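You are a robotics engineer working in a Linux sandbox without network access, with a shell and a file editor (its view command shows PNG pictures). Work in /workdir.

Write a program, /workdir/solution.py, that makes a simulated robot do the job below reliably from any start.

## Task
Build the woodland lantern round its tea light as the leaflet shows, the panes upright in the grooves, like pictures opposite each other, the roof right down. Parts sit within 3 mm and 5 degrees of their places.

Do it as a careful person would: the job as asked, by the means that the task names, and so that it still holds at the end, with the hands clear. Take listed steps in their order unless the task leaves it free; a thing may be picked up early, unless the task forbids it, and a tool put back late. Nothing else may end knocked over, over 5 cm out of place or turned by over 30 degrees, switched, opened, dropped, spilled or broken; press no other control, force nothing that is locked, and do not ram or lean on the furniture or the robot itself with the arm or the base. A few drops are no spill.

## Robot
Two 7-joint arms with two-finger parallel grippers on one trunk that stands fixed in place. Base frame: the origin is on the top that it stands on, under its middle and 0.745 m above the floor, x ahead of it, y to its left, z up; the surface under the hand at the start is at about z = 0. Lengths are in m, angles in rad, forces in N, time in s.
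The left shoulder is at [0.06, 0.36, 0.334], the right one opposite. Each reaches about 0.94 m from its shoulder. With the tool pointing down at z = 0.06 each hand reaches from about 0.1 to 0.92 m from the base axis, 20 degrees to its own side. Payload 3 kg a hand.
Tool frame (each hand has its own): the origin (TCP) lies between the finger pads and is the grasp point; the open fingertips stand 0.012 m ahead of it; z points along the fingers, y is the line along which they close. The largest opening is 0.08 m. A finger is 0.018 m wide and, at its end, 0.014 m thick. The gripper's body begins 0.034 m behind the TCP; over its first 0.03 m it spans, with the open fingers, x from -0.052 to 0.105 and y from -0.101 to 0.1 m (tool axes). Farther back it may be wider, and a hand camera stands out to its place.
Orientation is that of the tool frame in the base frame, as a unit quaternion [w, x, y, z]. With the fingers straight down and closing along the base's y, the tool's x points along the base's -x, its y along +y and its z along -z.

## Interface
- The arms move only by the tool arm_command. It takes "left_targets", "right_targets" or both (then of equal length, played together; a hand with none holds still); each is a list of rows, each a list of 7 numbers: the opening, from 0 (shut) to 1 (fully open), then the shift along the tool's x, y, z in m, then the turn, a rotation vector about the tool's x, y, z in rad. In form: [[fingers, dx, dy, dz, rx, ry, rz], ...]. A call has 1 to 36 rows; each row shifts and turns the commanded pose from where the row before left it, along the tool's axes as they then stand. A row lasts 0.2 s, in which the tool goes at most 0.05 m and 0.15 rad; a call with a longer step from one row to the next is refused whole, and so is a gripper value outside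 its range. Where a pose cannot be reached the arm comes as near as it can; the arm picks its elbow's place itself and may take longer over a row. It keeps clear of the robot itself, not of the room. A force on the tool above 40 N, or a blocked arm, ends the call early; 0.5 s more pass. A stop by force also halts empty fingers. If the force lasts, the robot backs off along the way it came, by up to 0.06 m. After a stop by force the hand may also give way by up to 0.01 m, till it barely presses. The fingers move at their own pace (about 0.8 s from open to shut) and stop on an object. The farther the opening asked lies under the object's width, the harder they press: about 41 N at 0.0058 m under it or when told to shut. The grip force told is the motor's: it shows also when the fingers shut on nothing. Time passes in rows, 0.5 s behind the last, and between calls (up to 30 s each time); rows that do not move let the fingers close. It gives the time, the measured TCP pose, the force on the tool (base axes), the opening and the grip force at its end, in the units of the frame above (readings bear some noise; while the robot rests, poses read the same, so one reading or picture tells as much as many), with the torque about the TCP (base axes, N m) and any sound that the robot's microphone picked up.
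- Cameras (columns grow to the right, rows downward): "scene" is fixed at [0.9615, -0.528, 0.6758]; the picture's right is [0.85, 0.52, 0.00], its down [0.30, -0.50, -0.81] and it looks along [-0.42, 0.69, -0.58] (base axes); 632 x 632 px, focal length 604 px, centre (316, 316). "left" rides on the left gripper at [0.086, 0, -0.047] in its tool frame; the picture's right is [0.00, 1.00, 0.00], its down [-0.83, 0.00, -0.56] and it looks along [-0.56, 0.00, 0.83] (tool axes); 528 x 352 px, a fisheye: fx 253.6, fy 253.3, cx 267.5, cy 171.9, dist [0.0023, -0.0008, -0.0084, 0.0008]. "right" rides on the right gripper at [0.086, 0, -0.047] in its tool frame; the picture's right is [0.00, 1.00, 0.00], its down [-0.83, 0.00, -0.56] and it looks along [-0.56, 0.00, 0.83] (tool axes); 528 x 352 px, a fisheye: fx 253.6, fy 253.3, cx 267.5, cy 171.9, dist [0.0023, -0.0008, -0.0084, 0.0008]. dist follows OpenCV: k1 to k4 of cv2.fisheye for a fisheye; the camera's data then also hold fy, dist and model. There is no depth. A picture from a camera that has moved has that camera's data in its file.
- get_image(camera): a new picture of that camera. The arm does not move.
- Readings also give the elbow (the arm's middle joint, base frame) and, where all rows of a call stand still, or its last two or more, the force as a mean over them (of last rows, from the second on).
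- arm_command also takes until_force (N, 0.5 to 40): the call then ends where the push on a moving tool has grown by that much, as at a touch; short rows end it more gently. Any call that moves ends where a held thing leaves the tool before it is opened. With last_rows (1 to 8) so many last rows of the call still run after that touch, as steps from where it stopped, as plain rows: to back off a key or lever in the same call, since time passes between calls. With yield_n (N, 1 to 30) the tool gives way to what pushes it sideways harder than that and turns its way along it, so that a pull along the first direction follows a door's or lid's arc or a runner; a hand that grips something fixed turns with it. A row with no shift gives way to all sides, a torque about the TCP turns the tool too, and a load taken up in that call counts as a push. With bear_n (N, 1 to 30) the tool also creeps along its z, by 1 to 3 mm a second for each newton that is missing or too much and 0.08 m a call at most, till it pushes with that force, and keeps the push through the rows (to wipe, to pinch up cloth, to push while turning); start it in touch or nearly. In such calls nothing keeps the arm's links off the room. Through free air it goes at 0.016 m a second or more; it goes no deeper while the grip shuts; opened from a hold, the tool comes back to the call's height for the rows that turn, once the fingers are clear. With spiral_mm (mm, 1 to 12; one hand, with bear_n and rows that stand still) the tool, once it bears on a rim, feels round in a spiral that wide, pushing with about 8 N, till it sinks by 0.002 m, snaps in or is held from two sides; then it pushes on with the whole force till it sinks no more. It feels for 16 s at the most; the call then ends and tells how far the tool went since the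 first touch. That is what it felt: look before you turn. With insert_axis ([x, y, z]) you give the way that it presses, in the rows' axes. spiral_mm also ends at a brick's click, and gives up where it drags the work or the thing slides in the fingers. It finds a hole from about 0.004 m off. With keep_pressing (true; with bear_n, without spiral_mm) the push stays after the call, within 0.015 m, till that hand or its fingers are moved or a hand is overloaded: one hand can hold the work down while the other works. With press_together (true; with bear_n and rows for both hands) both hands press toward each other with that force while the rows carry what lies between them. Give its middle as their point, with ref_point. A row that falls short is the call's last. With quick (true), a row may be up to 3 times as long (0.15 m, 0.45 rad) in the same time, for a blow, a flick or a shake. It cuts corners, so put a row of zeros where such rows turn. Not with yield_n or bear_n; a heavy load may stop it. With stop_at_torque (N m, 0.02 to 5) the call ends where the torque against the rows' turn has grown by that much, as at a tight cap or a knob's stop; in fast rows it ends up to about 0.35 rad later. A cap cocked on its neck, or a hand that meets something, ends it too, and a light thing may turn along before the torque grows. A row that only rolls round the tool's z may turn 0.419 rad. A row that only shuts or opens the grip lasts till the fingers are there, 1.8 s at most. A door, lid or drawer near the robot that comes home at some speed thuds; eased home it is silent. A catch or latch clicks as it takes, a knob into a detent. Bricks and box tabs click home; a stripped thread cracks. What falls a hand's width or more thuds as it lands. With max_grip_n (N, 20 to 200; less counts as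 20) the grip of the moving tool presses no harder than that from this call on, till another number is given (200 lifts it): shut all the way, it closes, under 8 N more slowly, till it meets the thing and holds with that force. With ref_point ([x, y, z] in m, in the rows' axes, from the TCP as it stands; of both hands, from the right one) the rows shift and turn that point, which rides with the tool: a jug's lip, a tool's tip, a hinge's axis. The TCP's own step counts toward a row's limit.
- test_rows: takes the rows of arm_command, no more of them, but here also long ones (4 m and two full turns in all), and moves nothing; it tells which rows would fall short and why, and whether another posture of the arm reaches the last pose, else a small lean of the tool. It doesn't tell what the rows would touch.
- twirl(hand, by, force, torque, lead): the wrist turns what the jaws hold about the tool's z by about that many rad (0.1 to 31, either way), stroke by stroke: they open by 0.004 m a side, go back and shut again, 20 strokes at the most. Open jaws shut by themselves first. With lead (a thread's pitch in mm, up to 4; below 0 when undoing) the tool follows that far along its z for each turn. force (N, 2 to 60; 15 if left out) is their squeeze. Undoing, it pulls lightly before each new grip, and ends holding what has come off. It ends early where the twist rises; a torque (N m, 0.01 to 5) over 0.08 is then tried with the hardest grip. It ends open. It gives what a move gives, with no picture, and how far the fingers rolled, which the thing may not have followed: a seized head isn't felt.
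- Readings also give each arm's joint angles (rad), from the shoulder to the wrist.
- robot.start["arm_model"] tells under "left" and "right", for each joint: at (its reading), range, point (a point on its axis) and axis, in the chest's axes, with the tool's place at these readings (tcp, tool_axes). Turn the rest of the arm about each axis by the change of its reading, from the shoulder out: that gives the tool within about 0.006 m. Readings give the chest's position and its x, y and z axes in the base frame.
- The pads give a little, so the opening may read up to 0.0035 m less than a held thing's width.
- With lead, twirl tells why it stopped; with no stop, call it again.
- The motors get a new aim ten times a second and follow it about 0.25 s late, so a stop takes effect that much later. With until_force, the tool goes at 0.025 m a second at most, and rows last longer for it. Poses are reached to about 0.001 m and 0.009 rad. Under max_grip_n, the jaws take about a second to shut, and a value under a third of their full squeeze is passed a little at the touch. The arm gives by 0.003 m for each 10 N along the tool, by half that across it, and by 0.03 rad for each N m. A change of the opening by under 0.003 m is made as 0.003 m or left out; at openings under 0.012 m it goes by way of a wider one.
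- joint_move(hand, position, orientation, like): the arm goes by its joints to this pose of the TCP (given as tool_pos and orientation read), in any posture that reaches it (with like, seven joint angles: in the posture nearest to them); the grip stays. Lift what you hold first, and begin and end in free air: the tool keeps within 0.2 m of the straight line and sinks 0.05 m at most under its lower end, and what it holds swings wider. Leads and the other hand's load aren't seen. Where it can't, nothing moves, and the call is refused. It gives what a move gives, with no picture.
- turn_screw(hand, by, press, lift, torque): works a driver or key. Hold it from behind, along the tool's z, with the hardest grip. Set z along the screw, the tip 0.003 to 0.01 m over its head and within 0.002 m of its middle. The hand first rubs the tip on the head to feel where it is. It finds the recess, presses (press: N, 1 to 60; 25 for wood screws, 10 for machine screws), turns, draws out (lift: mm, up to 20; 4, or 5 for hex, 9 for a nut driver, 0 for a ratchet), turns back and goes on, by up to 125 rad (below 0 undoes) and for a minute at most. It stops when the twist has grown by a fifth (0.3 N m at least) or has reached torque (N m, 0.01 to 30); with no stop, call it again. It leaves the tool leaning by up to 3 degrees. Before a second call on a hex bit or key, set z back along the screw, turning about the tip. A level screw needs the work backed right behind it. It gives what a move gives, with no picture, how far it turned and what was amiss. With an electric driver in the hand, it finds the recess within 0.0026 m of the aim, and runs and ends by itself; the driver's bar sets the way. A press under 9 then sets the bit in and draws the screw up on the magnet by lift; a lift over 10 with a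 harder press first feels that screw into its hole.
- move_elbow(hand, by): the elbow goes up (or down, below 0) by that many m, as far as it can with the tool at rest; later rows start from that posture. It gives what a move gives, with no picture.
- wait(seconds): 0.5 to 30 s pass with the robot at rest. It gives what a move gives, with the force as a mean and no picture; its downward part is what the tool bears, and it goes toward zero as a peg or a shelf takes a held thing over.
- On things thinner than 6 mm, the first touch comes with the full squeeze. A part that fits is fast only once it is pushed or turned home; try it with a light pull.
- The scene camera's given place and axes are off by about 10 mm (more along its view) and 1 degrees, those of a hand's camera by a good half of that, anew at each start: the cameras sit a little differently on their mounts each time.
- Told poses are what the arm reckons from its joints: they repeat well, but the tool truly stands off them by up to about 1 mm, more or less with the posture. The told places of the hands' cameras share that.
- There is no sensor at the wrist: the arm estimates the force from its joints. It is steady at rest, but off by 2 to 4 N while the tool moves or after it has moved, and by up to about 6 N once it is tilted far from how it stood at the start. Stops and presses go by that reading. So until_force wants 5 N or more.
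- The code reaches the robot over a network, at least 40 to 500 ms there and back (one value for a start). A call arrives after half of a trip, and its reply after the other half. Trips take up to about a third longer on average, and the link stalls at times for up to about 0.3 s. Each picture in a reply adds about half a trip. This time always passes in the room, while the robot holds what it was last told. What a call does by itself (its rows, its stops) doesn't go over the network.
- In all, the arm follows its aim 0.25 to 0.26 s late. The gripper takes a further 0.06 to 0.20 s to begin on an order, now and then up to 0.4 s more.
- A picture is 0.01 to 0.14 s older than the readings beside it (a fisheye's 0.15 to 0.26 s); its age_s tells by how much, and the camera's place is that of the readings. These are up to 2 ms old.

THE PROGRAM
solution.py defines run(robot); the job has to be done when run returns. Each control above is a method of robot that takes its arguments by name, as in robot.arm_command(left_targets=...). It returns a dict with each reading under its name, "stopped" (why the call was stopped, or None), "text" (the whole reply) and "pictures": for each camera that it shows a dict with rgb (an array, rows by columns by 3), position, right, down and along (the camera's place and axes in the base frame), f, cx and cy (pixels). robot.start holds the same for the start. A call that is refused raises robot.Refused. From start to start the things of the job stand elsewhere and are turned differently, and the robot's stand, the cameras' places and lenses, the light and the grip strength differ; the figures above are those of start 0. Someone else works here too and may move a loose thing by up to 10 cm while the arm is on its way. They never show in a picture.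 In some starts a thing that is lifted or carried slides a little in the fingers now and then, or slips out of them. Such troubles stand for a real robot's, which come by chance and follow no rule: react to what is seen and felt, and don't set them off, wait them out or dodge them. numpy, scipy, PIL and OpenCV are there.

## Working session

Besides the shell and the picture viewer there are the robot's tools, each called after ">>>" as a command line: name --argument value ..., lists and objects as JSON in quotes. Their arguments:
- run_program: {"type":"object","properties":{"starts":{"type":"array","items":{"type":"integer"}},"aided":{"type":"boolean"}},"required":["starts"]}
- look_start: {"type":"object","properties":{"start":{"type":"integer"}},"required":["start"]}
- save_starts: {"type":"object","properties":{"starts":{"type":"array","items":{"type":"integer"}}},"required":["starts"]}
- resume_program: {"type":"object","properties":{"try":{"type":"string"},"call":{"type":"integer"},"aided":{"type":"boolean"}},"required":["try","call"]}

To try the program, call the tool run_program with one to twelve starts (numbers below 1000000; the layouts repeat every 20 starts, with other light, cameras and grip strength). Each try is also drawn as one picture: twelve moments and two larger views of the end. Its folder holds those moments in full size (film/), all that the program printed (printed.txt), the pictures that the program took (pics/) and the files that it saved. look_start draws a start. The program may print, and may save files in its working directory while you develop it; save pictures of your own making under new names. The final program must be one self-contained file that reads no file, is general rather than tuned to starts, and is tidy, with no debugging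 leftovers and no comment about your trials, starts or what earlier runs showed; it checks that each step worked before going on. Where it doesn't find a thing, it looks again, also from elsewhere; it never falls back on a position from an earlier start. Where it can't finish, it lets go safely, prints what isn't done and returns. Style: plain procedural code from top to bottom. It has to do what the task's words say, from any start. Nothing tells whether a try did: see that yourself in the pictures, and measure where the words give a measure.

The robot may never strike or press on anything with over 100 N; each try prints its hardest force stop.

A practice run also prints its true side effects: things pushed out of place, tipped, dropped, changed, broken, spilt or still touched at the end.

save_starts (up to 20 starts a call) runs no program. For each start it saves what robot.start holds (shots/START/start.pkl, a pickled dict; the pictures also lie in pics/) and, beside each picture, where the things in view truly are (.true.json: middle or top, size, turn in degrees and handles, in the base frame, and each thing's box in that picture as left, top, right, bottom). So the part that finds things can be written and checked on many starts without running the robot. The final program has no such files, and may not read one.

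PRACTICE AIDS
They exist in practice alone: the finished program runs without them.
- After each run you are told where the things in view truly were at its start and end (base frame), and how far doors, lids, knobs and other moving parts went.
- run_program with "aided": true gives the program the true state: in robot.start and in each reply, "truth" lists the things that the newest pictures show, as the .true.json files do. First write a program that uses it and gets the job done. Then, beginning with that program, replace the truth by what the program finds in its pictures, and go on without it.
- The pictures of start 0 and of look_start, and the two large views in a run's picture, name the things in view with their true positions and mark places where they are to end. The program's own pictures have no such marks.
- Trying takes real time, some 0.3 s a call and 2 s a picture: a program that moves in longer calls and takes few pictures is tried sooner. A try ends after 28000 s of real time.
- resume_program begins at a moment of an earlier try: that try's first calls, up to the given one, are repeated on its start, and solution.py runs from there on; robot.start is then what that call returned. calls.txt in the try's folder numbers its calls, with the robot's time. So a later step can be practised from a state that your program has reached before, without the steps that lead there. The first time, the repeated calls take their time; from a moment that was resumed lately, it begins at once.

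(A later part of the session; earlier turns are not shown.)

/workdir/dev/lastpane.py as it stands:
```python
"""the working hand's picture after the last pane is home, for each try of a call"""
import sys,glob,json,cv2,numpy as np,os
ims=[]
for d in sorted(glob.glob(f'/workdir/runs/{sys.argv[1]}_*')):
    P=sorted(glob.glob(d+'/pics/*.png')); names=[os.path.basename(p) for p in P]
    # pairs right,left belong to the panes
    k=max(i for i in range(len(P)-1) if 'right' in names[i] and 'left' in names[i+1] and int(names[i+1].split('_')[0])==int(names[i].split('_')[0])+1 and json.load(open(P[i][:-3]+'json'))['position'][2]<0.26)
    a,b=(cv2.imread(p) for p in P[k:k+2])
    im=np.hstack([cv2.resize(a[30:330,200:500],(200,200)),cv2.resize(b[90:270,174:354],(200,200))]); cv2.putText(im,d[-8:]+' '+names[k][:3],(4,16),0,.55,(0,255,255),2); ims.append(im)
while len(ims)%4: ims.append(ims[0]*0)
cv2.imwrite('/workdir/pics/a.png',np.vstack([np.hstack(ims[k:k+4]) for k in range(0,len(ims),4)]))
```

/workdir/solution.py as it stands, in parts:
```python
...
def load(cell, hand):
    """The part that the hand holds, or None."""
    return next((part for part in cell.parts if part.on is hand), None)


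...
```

>>> run_program --starts '[160,161,162,163,164,165,166,167,168,169]'

```text
start 160: the program ran to its end; ended at 453 s after 306 calls; force stops 0; side effects: none; picture: runs/044_start160/film.png
truly, at the start (base frame, m): electric tea light middle [0.667, 0.159, 0.028], turned 166.0 degrees; grooved post middle [0.41, 0.196, 0.059], turned 90.0 degrees; grooved post middle [0.41, 0.242, 0.059], turned 90.0 degrees; grooved post middle [0.41, 0.288, 0.059], turned 90.0 degrees; grooved post middle [0.41, 0.334, 0.059], turned 90.0 degrees; fir pane middle [0.415, -0.115, 0.05], turned 90.0 degrees; toadstool pane middle [0.415, -0.22, 0.05], turned 90.0 degrees; toadstool pane middle [0.51, -0.115, 0.05], turned 90.0 degrees; fir pane middle [0.51, -0.22, 0.05], turned 90.0 degrees; lantern roof middle [0.555, 0.374, 0.036], turned 161.0 degrees; lantern foot middle [0.49, 0.05, 0.019], turned 90.0 degrees; lantern kit board middle [0.525, 0.05, 0.012], turned 90.0 degrees
truly, at the end (base frame, m): grooved post middle [0.45, 0.01, 0.065], turned -179.0 degrees; grooved post middle [0.449, 0.091, 0.065], turned -180.0 degrees; grooved post middle [0.53, 0.011, 0.065], turned -180.0 degrees; grooved post middle [0.529, 0.091, 0.065], turned 90.0 degrees; toadstool pane middle [0.49, 0.091, 0.07], turned 0.0 degrees; toadstool pane middle [0.49, 0.011, 0.07], turned 0.0 degrees; fir pane middle [0.529, 0.051, 0.07], turned 90.0 degrees; lantern roof middle [0.49, 0.05, 0.135], turned -180.0 degrees; lantern foot middle [0.489, 0.051, 0.019], turned 90.0 degrees; lantern leaflet middle [0.231, 0.014, 0.133], turned 87.0 degrees; lantern kit board middle [0.525, 0.05, 0.012], turned 90.0 degrees
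The lantern is built.

start 161: the program ran to its end; ended at 609 s after 383 calls; force stops 0; side effects: none; picture: runs/044_start161/film.png
truly, at the start (base frame, m): electric tea light middle [0.61, 0.152, 0.028], turned -55.0 degrees; grooved post middle [0.41, 0.196, 0.059], turned 90.0 degrees; grooved post middle [0.41, 0.242, 0.059], turned 90.0 degrees; grooved post middle [0.41, 0.288, 0.059], turned 90.0 degrees; grooved post middle [0.41, 0.334, 0.059], turned 90.0 degrees; fir pane middle [0.415, -0.115, 0.05], turned 90.0 degrees; toadstool pane middle [0.415, -0.22, 0.05], turned 90.0 degrees; toadstool pane middle [0.51, -0.115, 0.05], turned 90.0 degrees; fir pane middle [0.51, -0.22, 0.05], turned 90.0 degrees; lantern roof middle [0.569, 0.382, 0.036], turned 71.0 degrees; lantern foot middle [0.49, 0.05, 0.019], turned 90.0 degrees; lantern kit board middle [0.525, 0.05, 0.012], turned 90.0 degrees; lantern leaflet middle [0.238, 0.039, 0.133], turned 85.0 degrees
truly, at the end (base frame, m): grooved post middle [0.451, 0.01, 0.065], turned -179.0 degrees; grooved post middle [0.45, 0.09, 0.065], turned -179.0 degrees; grooved post middle [0.531, 0.011, 0.065], turned -179.0 degrees; grooved post middle [0.53, 0.091, 0.065], turned 91.0 degrees; toadstool pane middle [0.49, 0.091, 0.07], turned -179.0 degrees; toadstool pane middle [0.491, 0.01, 0.07], turned 1.0 degrees; fir pane middle [0.531, 0.05, 0.07], turned 91.0 degrees; lantern roof middle [0.49, 0.05, 0.135], turned 91.0 degrees; lantern foot middle [0.49, 0.05, 0.019], turned 91.0 degrees; lantern kit board middle [0.525, 0.05, 0.012], turned 90.0 degrees; lantern leaflet middle [0.238, 0.039, 0.133], turned 85.0 degrees
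Setback with the toadstool pane: stopped in row 7 (right hand): the held thing left the tool; the commanded pose is now the measured one.
The lantern is built.

start 162: the program ran to its end; ended at 489 s after 312 calls; force stops 0; side effects: none; picture: runs/044_start162/film.png
truly, at the start (base frame, m): electric tea light middle [0.696, 0.191, 0.028], turned -111.0 degrees; grooved post middle [0.46, 0.196, 0.059], turned 90.0 degrees; grooved post middle [0.46, 0.242, 0.059], turned 90.0 degrees; grooved post middle [0.46, 0.288, 0.059], turned 90.0 degrees; grooved post middle [0.46, 0.334, 0.059], turned 90.0 degrees; fir pane middle [0.465, -0.115, 0.05], turned 90.0 degrees; toadstool pane middle [0.465, -0.22, 0.05], turned 90.0 degrees; toadstool pane middle [0.56, -0.115, 0.05], turned 90.0 degrees; fir pane middle [0.56, -0.22, 0.05], turned 90.0 degrees; lantern roof middle [0.631, 0.346, 0.036], turned 98.0 degrees; lantern foot middle [0.54, 0.05, 0.019], turned 90.0 degrees; lantern kit board middle [0.575, 0.05, 0.012], turned 90.0 degrees; lantern leaflet middle [0.294, 0.081, 0.133], turned 88.0 degrees
truly, at the end (base frame, m): grooved post middle [0.499, 0.009, 0.065], turned 180.0 degrees; grooved post middle [0.5, 0.089, 0.065], turned 180.0 degrees; grooved post middle [0.58, 0.009, 0.065], turned 179.0 degrees; grooved post middle [0.58, 0.089, 0.065], turned 90.0 degrees; fir pane middle [0.5, 0.049, 0.07], turned 90.0 degrees; toadstool pane middle [0.54, 0.009, 0.07], turned 0.0 degrees; fir pane middle [0.58, 0.049, 0.07], turned 90.0 degrees; lantern roof middle [0.54, 0.049, 0.135], turned 89.0 degrees; lantern leaflet middle [0.294, 0.081, 0.133], turned 88.0 degrees; lantern foot middle [0.54, 0.049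, 0.019], turned 90.0 degrees; lantern kit board middle [0.575, 0.05, 0.012], turned 90.0 degrees
The lantern is built.

start 163: the program ran to its end; ended at 522 s after 362 calls; force stops 0; side effects: none; picture: runs/044_start163/film.png
truly, at the start (base frame, m): electric tea light middle [0.578, 0.217, 0.028], turned 100.0 degrees; grooved post middle [0.36, 0.196, 0.059], turned 90.0 degrees; grooved post middle [0.36, 0.242, 0.059], turned 90.0 degrees; grooved post middle [0.36, 0.288, 0.059], turned 90.0 degrees; grooved post middle [0.36, 0.334, 0.059], turned 90.0 degrees; fir pane middle [0.365, -0.115, 0.05], turned 90.0 degrees; toadstool pane middle [0.365, -0.22, 0.05], turned 90.0 degrees; toadstool pane middle [0.46, -0.115, 0.05], turned 90.0 degrees; fir pane middle [0.46, -0.22, 0.05], turned 90.0 degrees; lantern roof middle [0.45, 0.328, 0.036], turned -77.0 degrees; lantern foot middle [0.44, 0.05, 0.019], turned 90.0 degrees; lantern kit board middle [0.475, 0.05, 0.012], turned 90.0 degrees
truly, at the end (base frame, m): grooved post middle [0.4, 0.009, 0.065], turned -180.0 degrees; grooved post middle [0.4, 0.089, 0.065], turned -180.0 degrees; grooved post middle [0.48, 0.009, 0.065], turned 180.0 degrees; grooved post middle [0.48, 0.089, 0.065], turned 90.0 degrees; toadstool pane middle [0.441, 0.009, 0.07], turned 0.0 degrees; fir pane middle [0.48, 0.049, 0.07], turned 90.0 degrees; lantern roof middle [0.44, 0.049, 0.135], turned 1.0 degrees; lantern foot middle [0.44, 0.049, 0.019], turned 90.0 degrees; lantern kit board middle [0.475, 0.05, 0.012], turned 90.0 degrees; lantern leaflet middle [0.189, -0.027, 0.133], turned 95.0 degrees
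Setback with the tea light: stopped in row 6 (left hand): the held thing left the tool; the commanded pose is now the measured one.
The lantern is built.

start 164: the program ran to its end; ended at 448 s after 320 calls; force stops 0; side effects: none; picture: runs/044_start164/film.png
truly, at the start (base frame, m): electric tea light middle [0.665, 0.186, 0.028], turned -130.0 degrees; grooved post middle [0.41, 0.146, 0.059], turned 90.0 degrees; grooved post middle [0.41, 0.192, 0.059], turned 90.0 degrees; grooved post middle [0.41, 0.238, 0.059], turned 90.0 degrees; grooved post middle [0.41, 0.284, 0.059], turned 90.0 degrees; fir pane middle [0.415, -0.165, 0.05], turned 90.0 degrees; toadstool pane middle [0.415, -0.27, 0.05], turned 90.0 degrees; toadstool pane middle [0.51, -0.165, 0.05], turned 90.0 degrees; fir pane middle [0.51, -0.27, 0.05], turned 90.0 degrees; lantern roof middle [0.557, 0.344, 0.036], turned -151.0 degrees; lantern foot middle [0.49, 0.0, 0.019], turned 90.0 degrees; lantern kit board middle [0.525, 0.0, 0.012], turned 90.0 degrees; lantern leaflet middle [0.241, 0.041, 0.133], turned 89.0 degrees
truly, at the end (base frame, m): grooved post middle [0.45, -0.04, 0.065], turned -179.0 degrees; grooved post middle [0.45, 0.04, 0.065], turned -179.0 degrees; grooved post middle [0.53, -0.039, 0.065], turned -180.0 degrees; grooved post middle [0.53, 0.04, 0.065], turned 90.0 degrees; toadstool pane middle [0.49, -0.039, 0.07], turned 0.0 degrees; fir pane middle [0.53, 0.001, 0.07], turned 90.0 degrees; lantern roof middle [0.49, 0.0, 0.135], turned -89.0 degrees; lantern foot middle [0.49, 0.0, 0.019], turned 90.0 degrees; lantern leaflet middle [0.241, 0.041, 0.133], turned 89.0 degrees; lantern kit board middle [0.525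, 0.0, 0.012], turned 90.0 degrees
The lantern is built.

start 165: the program ran to its end; ended at 424 s after 309 calls; force stops 0; side effects: none; picture: runs/044_start165/film.png
truly, at the start (base frame, m): electric tea light middle [0.695, 0.136, 0.028], turned -99.0 degrees; grooved post middle [0.46, 0.096, 0.059], turned 90.0 degrees; grooved post middle [0.46, 0.142, 0.059], turned 90.0 degrees; grooved post middle [0.46, 0.188, 0.059], turned 90.0 degrees; grooved post middle [0.46, 0.234, 0.059], turned 90.0 degrees; fir pane middle [0.465, -0.215, 0.05], turned 90.0 degrees; toadstool pane middle [0.465, -0.32, 0.05], turned 90.0 degrees; toadstool pane middle [0.56, -0.215, 0.05], turned 90.0 degrees; fir pane middle [0.56, -0.32, 0.05], turned 90.0 degrees; lantern roof middle [0.576, 0.208, 0.036], turned -91.0 degrees; lantern leaflet middle [0.297, -0.173, 0.133], turned 91.0 degrees; lantern foot middle [0.54, -0.05, 0.019], turned 90.0 degrees; lantern kit board middle [0.575, -0.05, 0.012], turned 90.0 degrees
truly, at the end (base frame, m): grooved post middle [0.5, -0.091, 0.065], turned -180.0 degrees; grooved post middle [0.501, -0.011, 0.065], turned -180.0 degrees; grooved post middle [0.581, -0.091, 0.065], turned -180.0 degrees; grooved post middle [0.581, -0.011, 0.065], turned 90.0 degrees; fir pane middle [0.501, -0.051, 0.07], turned 89.0 degrees; toadstool pane middle [0.541, -0.011, 0.07], turned 0.0 degrees; toadstool pane middle [0.54, -0.091, 0.07], turned 0.0 degrees; fir pane middle [0.581, -0.051, 0.07], turned 89.0 degrees; lantern roof middle [0.54, -0.051, 0.135], turned -90.0 degrees; lantern leaflet middle [0.297, -0.173, 0.133], turned 91.0 degrees; lantern foot middle [0.541, -0.051, 0.019], turned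 90.0 degrees; lantern kit board middle [0.575, -0.05, 0.012], turned 90.0 degrees
The lantern is built.

start 166: the program ran to its end; ended at 506 s after 315 calls; force stops 0; side effects: none; picture: runs/044_start166/film.png
truly, at the start (base frame, m): electric tea light middle [0.68, 0.186, 0.028], turned 48.0 degrees; grooved post middle [0.46, 0.246, 0.059], turned 90.0 degrees; grooved post middle [0.46, 0.292, 0.059], turned 90.0 degrees; grooved post middle [0.46, 0.338, 0.059], turned 90.0 degrees; grooved post middle [0.46, 0.384, 0.059], turned 90.0 degrees; fir pane middle [0.465, -0.065, 0.05], turned 90.0 degrees; toadstool pane middle [0.465, -0.17, 0.05], turned 90.0 degrees; toadstool pane middle [0.56, -0.065, 0.05], turned 90.0 degrees; fir pane middle [0.56, -0.17, 0.05], turned 90.0 degrees; lantern roof middle [0.573, 0.351, 0.036], turned -30.0 degrees; lantern foot middle [0.54, 0.1, 0.019], turned 90.0 degrees; lantern kit board middle [0.575, 0.1, 0.012], turned 90.0 degrees; lantern leaflet middle [0.279, 0.064, 0.133], turned 92.0 degrees
truly, at the end (base frame, m): grooved post middle [0.499, 0.06, 0.065], turned 180.0 degrees; grooved post middle [0.5, 0.14, 0.065], turned 180.0 degrees; grooved post middle [0.579, 0.059, 0.065], turned 180.0 degrees; grooved post middle [0.58, 0.139, 0.065], turned 90.0 degrees; fir pane middle [0.5, 0.1, 0.07], turned 90.0 degrees; toadstool pane middle [0.54, 0.14, 0.07], turned 0.0 degrees; toadstool pane middle [0.539, 0.06, 0.07], turned 0.0 degrees; fir pane middle [0.58, 0.099, 0.07], turned 90.0 degrees; lantern roof middle [0.54, 0.1, 0.135], turned 0.0 degrees; lantern leaflet middle [0.279, 0.064, 0.133], turned 92.0 degrees; lantern foot middle [0.54, 0.1, 0.019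], turned 90.0 degrees; lantern kit board middle [0.575, 0.1, 0.012], turned 90.0 degrees
The lantern is built.

start 167: the program ran to its end; ended at 523 s after 363 calls; force stops 0; side effects: none; picture: runs/044_start167/film.png
truly, at the start (base frame, m): electric tea light middle [0.651, 0.213, 0.028], turned -156.0 degrees; grooved post middle [0.41, 0.196, 0.059], turned 90.0 degrees; grooved post middle [0.41, 0.242, 0.059], turned 90.0 degrees; grooved post middle [0.41, 0.288, 0.059], turned 90.0 degrees; grooved post middle [0.41, 0.334, 0.059], turned 90.0 degrees; fir pane middle [0.415, -0.115, 0.05], turned 90.0 degrees; toadstool pane middle [0.415, -0.22, 0.05], turned 90.0 degrees; toadstool pane middle [0.51, -0.115, 0.05], turned 90.0 degrees; fir pane middle [0.51, -0.22, 0.05], turned 90.0 degrees; lantern roof middle [0.513, 0.277, 0.036], turned 16.0 degrees; lantern foot middle [0.49, 0.05, 0.019], turned 90.0 degrees; lantern kit board middle [0.525, 0.05, 0.012], turned 90.0 degrees
truly, at the end (base frame, m): grooved post middle [0.449, 0.011, 0.065], turned -180.0 degrees; grooved post middle [0.448, 0.091, 0.065], turned -180.0 degrees; grooved post middle [0.529, 0.011, 0.065], turned 180.0 degrees; grooved post middle [0.529, 0.091, 0.065], turned 90.0 degrees; fir pane middle [0.529, 0.052, 0.07], turned 90.0 degrees; toadstool pane middle [0.489, 0.012, 0.07], turned 0.0 degrees; fir pane middle [0.449, 0.052, 0.07], turned 91.0 degrees; lantern roof middle [0.489, 0.051, 0.135], turned 91.0 degrees; lantern foot middle [0.489, 0.051, 0.019], turned 90.0 degrees; lantern kit board middle [0.524, 0.05, 0.012], turned 90.0 degrees; lantern leaflet middle [0.244, 0.038, 0.133], turned 93.0 degrees
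Setback with the tea light: it is not where it was seen.
The lantern is built.

start 168: the program ran to its end; ended at 499 s after 317 calls; force stops 0; side effects: none; picture: runs/044_start168/film.png
truly, at the start (base frame, m): electric tea light middle [0.714, 0.175, 0.028], turned -58.0 degrees; grooved post middle [0.46, 0.146, 0.059], turned 90.0 degrees; grooved post middle [0.46, 0.192, 0.059], turned 90.0 degrees; grooved post middle [0.46, 0.238, 0.059], turned 90.0 degrees; grooved post middle [0.46, 0.284, 0.059], turned 90.0 degrees; fir pane middle [0.465, -0.165, 0.05], turned 90.0 degrees; toadstool pane middle [0.465, -0.27, 0.05], turned 90.0 degrees; toadstool pane middle [0.56, -0.165, 0.05], turned 90.0 degrees; fir pane middle [0.56, -0.27, 0.05], turned 90.0 degrees; lantern roof middle [0.602, 0.308, 0.036], turned -142.0 degrees; lantern foot middle [0.54, 0.0, 0.019], turned 90.0 degrees; lantern kit board middle [0.575, 0.0, 0.012], turned 90.0 degrees; lantern leaflet middle [0.284, -0.025, 0.133], turned 86.0 degrees
truly, at the end (base frame, m): grooved post middle [0.499, -0.04, 0.065], turned 180.0 degrees; grooved post middle [0.5, 0.04, 0.065], turned 180.0 degrees; grooved post middle [0.58, -0.04, 0.065], turned -180.0 degrees; grooved post middle [0.58, 0.04, 0.065], turned 90.0 degrees; fir pane middle [0.5, 0.0, 0.07], turned 90.0 degrees; toadstool pane middle [0.54, 0.04, 0.07], turned 0.0 degrees; toadstool pane middle [0.54, -0.04, 0.07], turned 0.0 degrees; fir pane middle [0.579, 0.0, 0.07], turned 90.0 degrees; lantern roof middle [0.54, 0.0, 0.135], turned -90.0 degrees; lantern leaflet middle [0.284, -0.025, 0.133], turned 86.0 degrees; lantern foot middle [0.54, 0.0, 0.019], turned 90.0 degrees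; lantern kit board middle [0.574, 0.0, 0.012], turned 90.0 degrees
The lantern is built.

start 169: the program ran to its end; ended at 576 s after 383 calls; force stops 0; side effects: none; picture: runs/044_start169/film.png
truly, at the start (base frame, m): electric tea light middle [0.717, 0.107, 0.028], turned 168.0 degrees; grooved post middle [0.46, 0.146, 0.059], turned 90.0 degrees; grooved post middle [0.46, 0.192, 0.059], turned 90.0 degrees; grooved post middle [0.46, 0.238, 0.059], turned 90.0 degrees; grooved post middle [0.46, 0.284, 0.059], turned 90.0 degrees; fir pane middle [0.465, -0.165, 0.05], turned 90.0 degrees; toadstool pane middle [0.465, -0.27, 0.05], turned 90.0 degrees; toadstool pane middle [0.56, -0.165, 0.05], turned 90.0 degrees; fir pane middle [0.56, -0.27, 0.05], turned 90.0 degrees; lantern roof middle [0.606, 0.261, 0.036], turned -59.0 degrees; lantern foot middle [0.54, 0.0, 0.019], turned 90.0 degrees; lantern kit board middle [0.575, 0.0, 0.012], turned 90.0 degrees; lantern leaflet middle [0.292, -0.1, 0.133], turned 90.0 degrees
truly, at the end (base frame, m): grooved post middle [0.5, -0.04, 0.065], turned -180.0 degrees; grooved post middle [0.5, 0.04, 0.065], turned 180.0 degrees; grooved post middle [0.58, -0.04, 0.065], turned -180.0 degrees; grooved post middle [0.579, 0.04, 0.065], turned 90.0 degrees; fir pane middle [0.499, -0.001, 0.07], turned 90.0 degrees; toadstool pane middle [0.54, -0.04, 0.07], turned 0.0 degrees; fir pane middle [0.579, -0.001, 0.07], turned 90.0 degrees; lantern roof middle [0.54, -0.001, 0.135], turned 0.0 degrees; lantern leaflet middle [0.292, -0.1, 0.133], turned 90.0 degrees; lantern foot middle [0.54, 0.0, 0.019], turned 90.0 degrees; lantern kit board middle [0.575, 0.0, 0.012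], turned 90.0 degrees
Setback with the toadstool pane: stopped in row 12 (right hand): the held thing left the tool; the commanded pose is now the measured one.
The lantern is built.
```

```bash
cd /workdir; cmp solution.py dev/final_v3.py && echo clean; python3 dev/lastpane.py 044
```

```text
clean
```

View /workdir/pics/a.png

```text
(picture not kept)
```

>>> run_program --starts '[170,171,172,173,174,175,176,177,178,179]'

```text
start 170: the program ran to its end; ended at 449 s after 315 calls; force stops 0; side effects: none; picture: runs/045_start170/film.png
truly, at the start (base frame, m): electric tea light middle [0.667, 0.011, 0.028], turned -173.0 degrees; grooved post middle [0.41, 0.046, 0.059], turned 90.0 degrees; grooved post middle [0.41, 0.092, 0.059], turned 90.0 degrees; grooved post middle [0.41, 0.138, 0.059], turned 90.0 degrees; grooved post middle [0.41, 0.184, 0.059], turned 90.0 degrees; fir pane middle [0.415, -0.265, 0.05], turned 90.0 degrees; toadstool pane middle [0.415, -0.37, 0.05], turned 90.0 degrees; toadstool pane middle [0.51, -0.265, 0.05], turned 90.0 degrees; fir pane middle [0.51, -0.37, 0.05], turned 90.0 degrees; lantern roof middle [0.572, 0.139, 0.036], turned 1.0 degrees; lantern foot middle [0.49, -0.1, 0.019], turned 90.0 degrees; lantern kit board middle [0.525, -0.1, 0.012], turned 90.0 degrees; lantern leaflet middle [0.25, -0.132, 0.133], turned 90.0 degrees
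truly, at the end (base frame, m): grooved post middle [0.45, -0.139, 0.065], turned -180.0 degrees; grooved post middle [0.45, -0.06, 0.065], turned 180.0 degrees; grooved post middle [0.53, -0.14, 0.065], turned 180.0 degrees; grooved post middle [0.53, -0.06, 0.065], turned 90.0 degrees; toadstool pane middle [0.49, -0.059, 0.07], turned 0.0 degrees; toadstool pane middle [0.49, -0.139, 0.07], turned 0.0 degrees; fir pane middle [0.53, -0.1, 0.07], turned 90.0 degrees; lantern roof middle [0.49, -0.099, 0.135], turned 0.0 degrees; lantern foot middle [0.49, -0.1, 0.019], turned 90.0 degrees; lantern leaflet middle [0.25, -0.132, 0.133], turned 90.0 degrees; lantern kit board middle [0.525, -0.1, 0.012], turned 90.0 degrees
The lantern is built.

start 171: the program ran to its end; ended at 532 s after 299 calls; force stops 0; side effects: none; picture: runs/045_start171/film.png
truly, at the start (base frame, m): electric tea light middle [0.62, 0.121, 0.028], turned 134.0 degrees; grooved post middle [0.46, 0.146, 0.059], turned 90.0 degrees; grooved post middle [0.46, 0.192, 0.059], turned 90.0 degrees; grooved post middle [0.46, 0.238, 0.059], turned 90.0 degrees; grooved post middle [0.46, 0.284, 0.059], turned 90.0 degrees; fir pane middle [0.465, -0.165, 0.05], turned 90.0 degrees; toadstool pane middle [0.465, -0.27, 0.05], turned 90.0 degrees; toadstool pane middle [0.56, -0.165, 0.05], turned 90.0 degrees; fir pane middle [0.56, -0.27, 0.05], turned 90.0 degrees; lantern roof middle [0.596, 0.268, 0.036], turned 131.0 degrees; lantern foot middle [0.54, 0.0, 0.019], turned 90.0 degrees; lantern kit board middle [0.575, 0.0, 0.012], turned 90.0 degrees; lantern leaflet middle [0.28, -0.007, 0.133], turned 86.0 degrees
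truly, at the end (base frame, m): grooved post middle [0.499, -0.042, 0.065], turned -180.0 degrees; grooved post middle [0.499, 0.039, 0.065], turned -180.0 degrees; grooved post middle [0.579, -0.041, 0.065], turned -180.0 degrees; grooved post middle [0.579, 0.039, 0.065], turned 90.0 degrees; fir pane middle [0.499, -0.002, 0.07], turned 90.0 degrees; toadstool pane middle [0.539, -0.042, 0.07], turned 0.0 degrees; fir pane middle [0.579, -0.001, 0.07], turned 90.0 degrees; lantern roof middle [0.539, -0.001, 0.135], turned -180.0 degrees; lantern leaflet middle [0.28, -0.007, 0.133], turned 86.0 degrees; lantern foot middle [0.539, -0.001, 0.019], turned 90.0 degrees; lantern kit board middle [0.575, 0.0, 0.012], turned 90.0 degrees
The lantern is built.

start 172: the program ran to its end; ended at 623 s after 387 calls; force stops 0; side effects: none; picture: runs/045_start172/film.png
truly, at the start (base frame, m): electric tea light middle [0.689, 0.149, 0.028], turned 36.0 degrees; grooved post middle [0.46, 0.146, 0.059], turned 90.0 degrees; grooved post middle [0.46, 0.192, 0.059], turned 90.0 degrees; grooved post middle [0.46, 0.238, 0.059], turned 90.0 degrees; grooved post middle [0.46, 0.284, 0.059], turned 90.0 degrees; fir pane middle [0.465, -0.165, 0.05], turned 90.0 degrees; toadstool pane middle [0.465, -0.27, 0.05], turned 90.0 degrees; toadstool pane middle [0.56, -0.165, 0.05], turned 90.0 degrees; fir pane middle [0.56, -0.27, 0.05], turned 90.0 degrees; lantern roof middle [0.595, 0.272, 0.036], turned 124.0 degrees; lantern foot middle [0.54, 0.0, 0.019], turned 90.0 degrees; lantern kit board middle [0.575, 0.0, 0.012], turned 90.0 degrees
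truly, at the end (base frame, m): grooved post middle [0.499, -0.042, 0.065], turned -180.0 degrees; grooved post middle [0.499, 0.038, 0.065], turned -180.0 degrees; grooved post middle [0.579, -0.042, 0.065], turned -180.0 degrees; grooved post middle [0.579, 0.038, 0.065], turned 90.0 degrees; fir pane middle [0.499, -0.002, 0.07], turned 90.0 degrees; toadstool pane middle [0.539, -0.042, 0.07], turned 0.0 degrees; fir pane middle [0.579, -0.002, 0.07], turned 90.0 degrees; lantern roof middle [0.539, -0.002, 0.135], turned -180.0 degrees; lantern leaflet middle [0.293, -0.017, 0.133], turned 90.0 degrees; lantern foot middle [0.539, -0.002, 0.019], turned 90.0 degrees; lantern kit board middle [0.575, 0.0, 0.012], turned 90.0 degrees
Setback with the tea light: it slipped from the fingers.
Setback with the roof: stopped in row 6 (left hand): the held thing left the tool; the commanded pose is now the measured one.
The lantern is built.

start 173: the program ran to its end; ended at 450 s after 309 calls; force stops 0; side effects: none; picture: runs/045_start173/film.png
truly, at the start (base frame, m): electric tea light middle [0.688, -0.01, 0.028], turned -147.0 degrees; grooved post middle [0.46, 0.046, 0.059], turned 90.0 degrees; grooved post middle [0.46, 0.092, 0.059], turned 90.0 degrees; grooved post middle [0.46, 0.138, 0.059], turned 90.0 degrees; grooved post middle [0.46, 0.184, 0.059], turned 90.0 degrees; fir pane middle [0.465, -0.265, 0.05], turned 90.0 degrees; toadstool pane middle [0.465, -0.37, 0.05], turned 90.0 degrees; toadstool pane middle [0.56, -0.265, 0.05], turned 90.0 degrees; fir pane middle [0.56, -0.37, 0.05], turned 90.0 degrees; lantern roof middle [0.619, 0.176, 0.036], turned -164.0 degrees; lantern foot middle [0.54,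 -0.1, 0.019], turned 90.0 degrees; lantern leaflet middle [0.279, -0.112, 0.133], turned 85.0 degrees; lantern kit board middle [0.575, -0.1, 0.012], turned 90.0 degrees
truly, at the end (base frame, m): grooved post middle [0.501, -0.14, 0.065], turned -179.0 degrees; grooved post middle [0.5, -0.06, 0.065], turned -179.0 degrees; grooved post middle [0.581, -0.14, 0.065], turned -180.0 degrees; grooved post middle [0.58, -0.06, 0.065], turned 90.0 degrees; fir pane middle [0.501, -0.101, 0.07], turned 90.0 degrees; toadstool pane middle [0.541, -0.14, 0.07], turned 0.0 degrees; fir pane middle [0.58, -0.1, 0.07], turned 90.0 degrees; lantern roof middle [0.541, -0.1, 0.135], turned -89.0 degrees; lantern leaflet middle [0.279, -0.112, 0.133], turned 85.0 degrees; lantern foot middle [0.54, -0.1, 0.019], turned 90.0 degrees; lantern kit board middle [0.575, -0.1, 0.012], turned 90.0 degrees
The lantern is built.

start 174: the program ran to its end; ended at 518 s after 352 calls; force stops 0; side effects: none; picture: runs/045_start174/film.png
truly, at the start (base frame, m): electric tea light middle [0.717, 0.216, 0.028], turned -24.0 degrees; grooved post middle [0.46, 0.146, 0.059], turned 90.0 degrees; grooved post middle [0.46, 0.192, 0.059], turned 90.0 degrees; grooved post middle [0.46, 0.238, 0.059], turned 90.0 degrees; grooved post middle [0.46, 0.284, 0.059], turned 90.0 degrees; fir pane middle [0.465, -0.165, 0.05], turned 90.0 degrees; toadstool pane middle [0.465, -0.27, 0.05], turned 90.0 degrees; toadstool pane middle [0.56, -0.165, 0.05], turned 90.0 degrees; fir pane middle [0.56, -0.27, 0.05], turned 90.0 degrees; lantern roof middle [0.572, 0.329, 0.036], turned 147.0 degrees; lantern foot middle [0.54, 0.0, 0.019], turned 90.0 degrees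; lantern kit board middle [0.575, 0.0, 0.012], turned 90.0 degrees; lantern leaflet middle [0.291, -0.014, 0.133], turned 90.0 degrees
truly, at the end (base frame, m): grooved post middle [0.499, -0.039, 0.065], turned 180.0 degrees; grooved post middle [0.5, 0.041, 0.065], turned 180.0 degrees; grooved post middle [0.579, -0.04, 0.065], turned 179.0 degrees; grooved post middle [0.58, 0.04, 0.065], turned 90.0 degrees; fir pane middle [0.499, 0.0, 0.07], turned 90.0 degrees; toadstool pane middle [0.54, 0.04, 0.07], turned -1.0 degrees; toadstool pane middle [0.54, -0.039, 0.07], turned -1.0 degrees; fir pane middle [0.58, -0.001, 0.07], turned 90.0 degrees; lantern roof middle [0.54, 0.0, 0.135], turned 180.0 degrees; lantern leaflet middle [0.291, -0.014, 0.133], turned 90.0 degrees; lantern foot middle [0.539, 0.0, 0.019], turned 90.0 degrees; lantern kit board middle [0.575, 0.0, 0.012], turned 90.0 degrees
Setback with the fir pane: stopped in row 4 (right hand): the held thing left the tool; the commanded pose is now the measured one.
The lantern is built.

start 175: the program ran to its end; ended at 547 s after 346 calls; force stops 0; side effects: none; picture: runs/045_start175/film.png
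truly, at the start (base frame, m): electric tea light middle [0.619, 0.124, 0.028], turned 159.0 degrees; grooved post middle [0.46, 0.146, 0.059], turned 90.0 degrees; grooved post middle [0.46, 0.192, 0.059], turned 90.0 degrees; grooved post middle [0.46, 0.238, 0.059], turned 90.0 degrees; grooved post middle [0.46, 0.284, 0.059], turned 90.0 degrees; fir pane middle [0.465, -0.165, 0.05], turned 90.0 degrees; toadstool pane middle [0.465, -0.27, 0.05], turned 90.0 degrees; toadstool pane middle [0.56, -0.165, 0.05], turned 90.0 degrees; fir pane middle [0.56, -0.27, 0.05], turned 90.0 degrees; lantern roof middle [0.553, 0.309, 0.036], turned 75.0 degrees; lantern leaflet middle [0.306, -0.106, 0.133], turned 91.0 degrees; lantern foot middle [0.54, 0.0, 0.019], turned 90.0 degrees; lantern kit board middle [0.575, 0.0, 0.012], turned 90.0 degrees
truly, at the end (base frame, m): grooved post middle [0.5, -0.04, 0.065], turned -180.0 degrees; grooved post middle [0.5, 0.04, 0.065], turned 180.0 degrees; grooved post middle [0.58, -0.04, 0.065], turned -180.0 degrees; grooved post middle [0.579, 0.04, 0.065], turned 90.0 degrees; fir pane middle [0.499, -0.001, 0.07], turned 90.0 degrees; toadstool pane middle [0.54, -0.04, 0.07], turned 0.0 degrees; fir pane middle [0.58, 0.0, 0.07], turned 90.0 degrees; lantern roof middle [0.539, 0.0, 0.135], turned 90.0 degrees; lantern leaflet middle [0.306, -0.106, 0.133], turned 91.0 degrees; lantern foot middle [0.54, 0.0, 0.019], turned 90.0 degrees; lantern kit board middle [0.575, 0.0, 0.012], turned 90.0 degrees
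Setback with the post: stopped in row 8 (left hand): the held thing left the tool; the commanded pose is now the measured one.
The lantern is built.

start 176: the program ran to its end; ended at 427 s after 320 calls; force stops 0; side effects: none; picture: runs/045_start176/film.png
truly, at the start (base frame, m): electric tea light middle [0.696, 0.148, 0.028], turned 54.0 degrees; grooved post middle [0.46, 0.146, 0.059], turned 90.0 degrees; grooved post middle [0.46, 0.192, 0.059], turned 90.0 degrees; grooved post middle [0.46, 0.238, 0.059], turned 90.0 degrees; grooved post middle [0.46, 0.284, 0.059], turned 90.0 degrees; fir pane middle [0.465, -0.165, 0.05], turned 90.0 degrees; toadstool pane middle [0.465, -0.27, 0.05], turned 90.0 degrees; toadstool pane middle [0.56, -0.165, 0.05], turned 90.0 degrees; fir pane middle [0.56, -0.27, 0.05], turned 90.0 degrees; lantern roof middle [0.62, 0.272, 0.036], turned -59.0 degrees; lantern foot middle [0.54, 0.0, 0.019], turned 90.0 degrees; lantern kit board middle [0.575, 0.0, 0.012], turned 90.0 degrees; lantern leaflet middle [0.289, 0.05, 0.133], turned 93.0 degrees
truly, at the end (base frame, m): grooved post middle [0.5, -0.04, 0.065], turned 180.0 degrees; grooved post middle [0.501, 0.04, 0.065], turned 180.0 degrees; grooved post middle [0.58, -0.04, 0.065], turned 180.0 degrees; grooved post middle [0.581, 0.04, 0.065], turned 90.0 degrees; fir pane middle [0.501, 0.001, 0.07], turned 90.0 degrees; toadstool pane middle [0.54, -0.04, 0.07], turned 0.0 degrees; fir pane middle [0.58, 0.0, 0.07], turned 90.0 degrees; lantern roof middle [0.54, 0.0, 0.135], turned 0.0 degrees; lantern leaflet middle [0.289, 0.05, 0.133], turned 93.0 degrees; lantern foot middle [0.541, 0.0, 0.019], turned 90.0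 degrees; lantern kit board middle [0.575, 0.0, 0.012], turned 90.0 degrees
The lantern is built.

start 177: the program ran to its end; ended at 1144 s after 740 calls; force stops 0; side effects: none; picture: runs/045_start177/film.png
truly, at the start (base frame, m): electric tea light middle [0.611, 0.171, 0.028], turned -55.0 degrees; grooved post middle [0.36, 0.246, 0.059], turned 90.0 degrees; grooved post middle [0.36, 0.292, 0.059], turned 90.0 degrees; grooved post middle [0.36, 0.338, 0.059], turned 90.0 degrees; grooved post middle [0.36, 0.384, 0.059], turned 90.0 degrees; fir pane middle [0.365, -0.065, 0.05], turned 90.0 degrees; toadstool pane middle [0.365, -0.17, 0.05], turned 90.0 degrees; toadstool pane middle [0.46, -0.065, 0.05], turned 90.0 degrees; fir pane middle [0.46, -0.17, 0.05], turned 90.0 degrees; lantern roof middle [0.493, 0.3, 0.036], turned -81.0 degrees; lantern foot middle [0.44, 0.1, 0.019], turned 90.0 degrees; lantern kit board middle [0.475, 0.1, 0.012], turned 90.0 degrees
truly, at the end (base frame, m): grooved post middle [0.407, 0.062, 0.065], turned -173.0 degrees; grooved post middle [0.397, 0.141, 0.065], turned -83.0 degrees; grooved post middle [0.486, 0.071, 0.065], turned -174.0 degrees; grooved post middle [0.477, 0.15, 0.065], turned 96.0 degrees; fir pane middle [0.402, 0.102, 0.07], turned 96.0 degrees; toadstool pane middle [0.437, 0.146, 0.07], turned 6.0 degrees; toadstool pane middle [0.446, 0.066, 0.07], turned 6.0 degrees; fir pane middle [0.482, 0.11, 0.07], turned 96.0 degrees; lantern roof middle [0.442, 0.106, 0.135], turned -83.0 degrees; lantern foot middle [0.442, 0.106, 0.019], turned 96.0 degrees; lantern kit board middle [0.475, 0.1, 0.012], turned 90.0 degrees; lantern leaflet middle [0.192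, 0.033, 0.133], turned 89.0 degrees
Setback with the tea light: it is not where it was seen.
Setback with the tea light: stopped in row 8 (left hand): the held thing left the tool; the commanded pose is now the measured one.
Setback with the post: stopped in row 9 (left hand): the held thing left the tool; the commanded pose is now the measured one.
Setback with the post: stopped in row 4 (left hand): the held thing left the tool; the commanded pose is now the measured one.
Setback with the post: stopped in row 10 (left hand): the held thing left the tool; the commanded pose is now the measured one.
Setback with the toadstool pane: stopped in row 9 (right hand): the held thing left the tool; the commanded pose is now the measured one.
Setback with the toadstool pane: there is no room to grip it.
Setback with the toadstool pane: it has to be set down in the open and gripped anew.
The lantern is built.

start 178: the program ran to its end; ended at 437 s after 314 calls; force stops 0; side effects: none; picture: runs/045_start178/film.png
truly, at the start (base frame, m): electric tea light middle [0.565, 0.091, 0.028], turned 168.0 degrees; grooved post middle [0.36, 0.146, 0.059], turned 90.0 degrees; grooved post middle [0.36, 0.192, 0.059], turned 90.0 degrees; grooved post middle [0.36, 0.238, 0.059], turned 90.0 degrees; grooved post middle [0.36, 0.284, 0.059], turned 90.0 degrees; fir pane middle [0.365, -0.165, 0.05], turned 90.0 degrees; toadstool pane middle [0.365, -0.27, 0.05], turned 90.0 degrees; toadstool pane middle [0.46, -0.165, 0.05], turned 90.0 degrees; fir pane middle [0.46, -0.27, 0.05], turned 90.0 degrees; lantern roof middle [0.544, 0.325, 0.036], turned 55.0 degrees; lantern kit board middle [0.475, 0.0, 0.012], turned 90.0 degrees; lantern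 foot middle [0.44, 0.0, 0.019], turned 90.0 degrees; lantern leaflet middle [0.18, -0.063, 0.133], turned 88.0 degrees
truly, at the end (base frame, m): grooved post middle [0.399, -0.041, 0.065], turned 179.0 degrees; grooved post middle [0.4, 0.04, 0.065], turned 180.0 degrees; grooved post middle [0.479, -0.041, 0.065], turned 180.0 degrees; grooved post middle [0.48, 0.039, 0.065], turned 90.0 degrees; toadstool pane middle [0.439, -0.041, 0.07], turned 0.0 degrees; fir pane middle [0.48, -0.001, 0.07], turned 90.0 degrees; lantern roof middle [0.439, -0.001, 0.135], turned 90.0 degrees; lantern foot middle [0.439, -0.001, 0.019], turned 90.0 degrees; lantern kit board middle [0.475, 0.0, 0.012], turned 90.0 degrees; lantern leaflet middle [0.18, -0.063, 0.133], turned 88.0 degrees
The lantern is built.

start 179: the program ran to its end; ended at 540 s after 302 calls; force stops 0; side effects: none; picture: runs/045_start179/film.png
truly, at the start (base frame, m): electric tea light middle [0.661, 0.185, 0.028], turned 146.0 degrees; grooved post middle [0.46, 0.146, 0.059], turned 90.0 degrees; grooved post middle [0.46, 0.192, 0.059], turned 90.0 degrees; grooved post middle [0.46, 0.238, 0.059], turned 90.0 degrees; grooved post middle [0.46, 0.284, 0.059], turned 90.0 degrees; fir pane middle [0.465, -0.165, 0.05], turned 90.0 degrees; toadstool pane middle [0.465, -0.27, 0.05], turned 90.0 degrees; toadstool pane middle [0.56, -0.165, 0.05], turned 90.0 degrees; fir pane middle [0.56, -0.27, 0.05], turned 90.0 degrees; lantern roof middle [0.569, 0.325, 0.036], turned -89.0 degrees; lantern foot middle [0.54, 0.0, 0.019], turned 90.0 degrees; lantern kit board middle [0.575, 0.0, 0.012], turned 90.0 degrees; lantern leaflet middle [0.298, -0.02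, 0.133], turned 89.0 degrees
truly, at the end (base frame, m): grooved post middle [0.5, -0.04, 0.065], turned -180.0 degrees; grooved post middle [0.5, 0.041, 0.065], turned 180.0 degrees; grooved post middle [0.58, -0.04, 0.065], turned 180.0 degrees; grooved post middle [0.58, 0.04, 0.065], turned 89.0 degrees; fir pane middle [0.5, 0.001, 0.07], turned 90.0 degrees; toadstool pane middle [0.54, -0.039, 0.07], turned 0.0 degrees; fir pane middle [0.58, 0.0, 0.07], turned 90.0 degrees; lantern roof middle [0.54, 0.001, 0.135], turned -90.0 degrees; lantern leaflet middle [0.298, -0.02, 0.133], turned 89.0 degrees; lantern foot middle [0.54, 0.0, 0.019], turned 90.0 degrees; lantern kit board middle [0.575, 0.0, 0.012], turned 90.0 degrees
The lantern is built.
```

```bash
cd /workdir; cmp solution.py dev/final_v3.py && echo "solution.py is the clean v3"; cat > dev/lastpane2.py <<'E'
"""the last pair of pictures taken from just over the open lantern, for each try named"""
import sys,glob,json,cv2,numpy as np,os
ims=[]
for d in [d for pat in sys.argv[1:] for d in sorted(glob.glob(f'/workdir/runs/{pat}*'))]:
    P=sorted(glob.glob(d+'/pics/*.png')); N=[int(os.path.basename(p).split('_')[0]) for p in P]; J=[json.load(open(p[:-3]+'json')) for p in P]
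    down=lambda j: j['along'][2]<-0.75
    pairs=[i for i in range(len(P)-1) if N[i+1]==N[i]+1 and down(J[i]) and not down(J[i+1]) and 'scene' not in P[i]+P[i+1]]
    def red(i):
        b,g,r=cv2.imread(P[i])[40:300,150:420].astype(float).transpose(2,0,1); return ((g>1.25*r)&(g>1.25*b)).sum()
    k=max(i for i in pairs if red(i)>2500 and J[i]['position'][2]<0.27)
    a,b=(cv2.imread(p) for p in P[k:k+2])
    im=np.hstack([cv2.resize(a[20:340,110:500],(244,200)),cv2.resize(b[80:280,164:364],(200,200))]); cv2.putText(im,d[-8:]+' '+str(N[k])+'/'+str(N[-1]),(4,16),0,.55,(0,255,255),2); ims.append(im)
while len(ims)%3: ims.append(ims[0]*0)
cv2.imwrite('/workdir/pics/a.png',np.vstack([np.hstack(ims[k:k+3]) for k in range(0,len(ims),3)]))
E
python3 dev/lastpane2.py 044_start161 044_start169 045_
```

```text
solution.py is the clean v3
```

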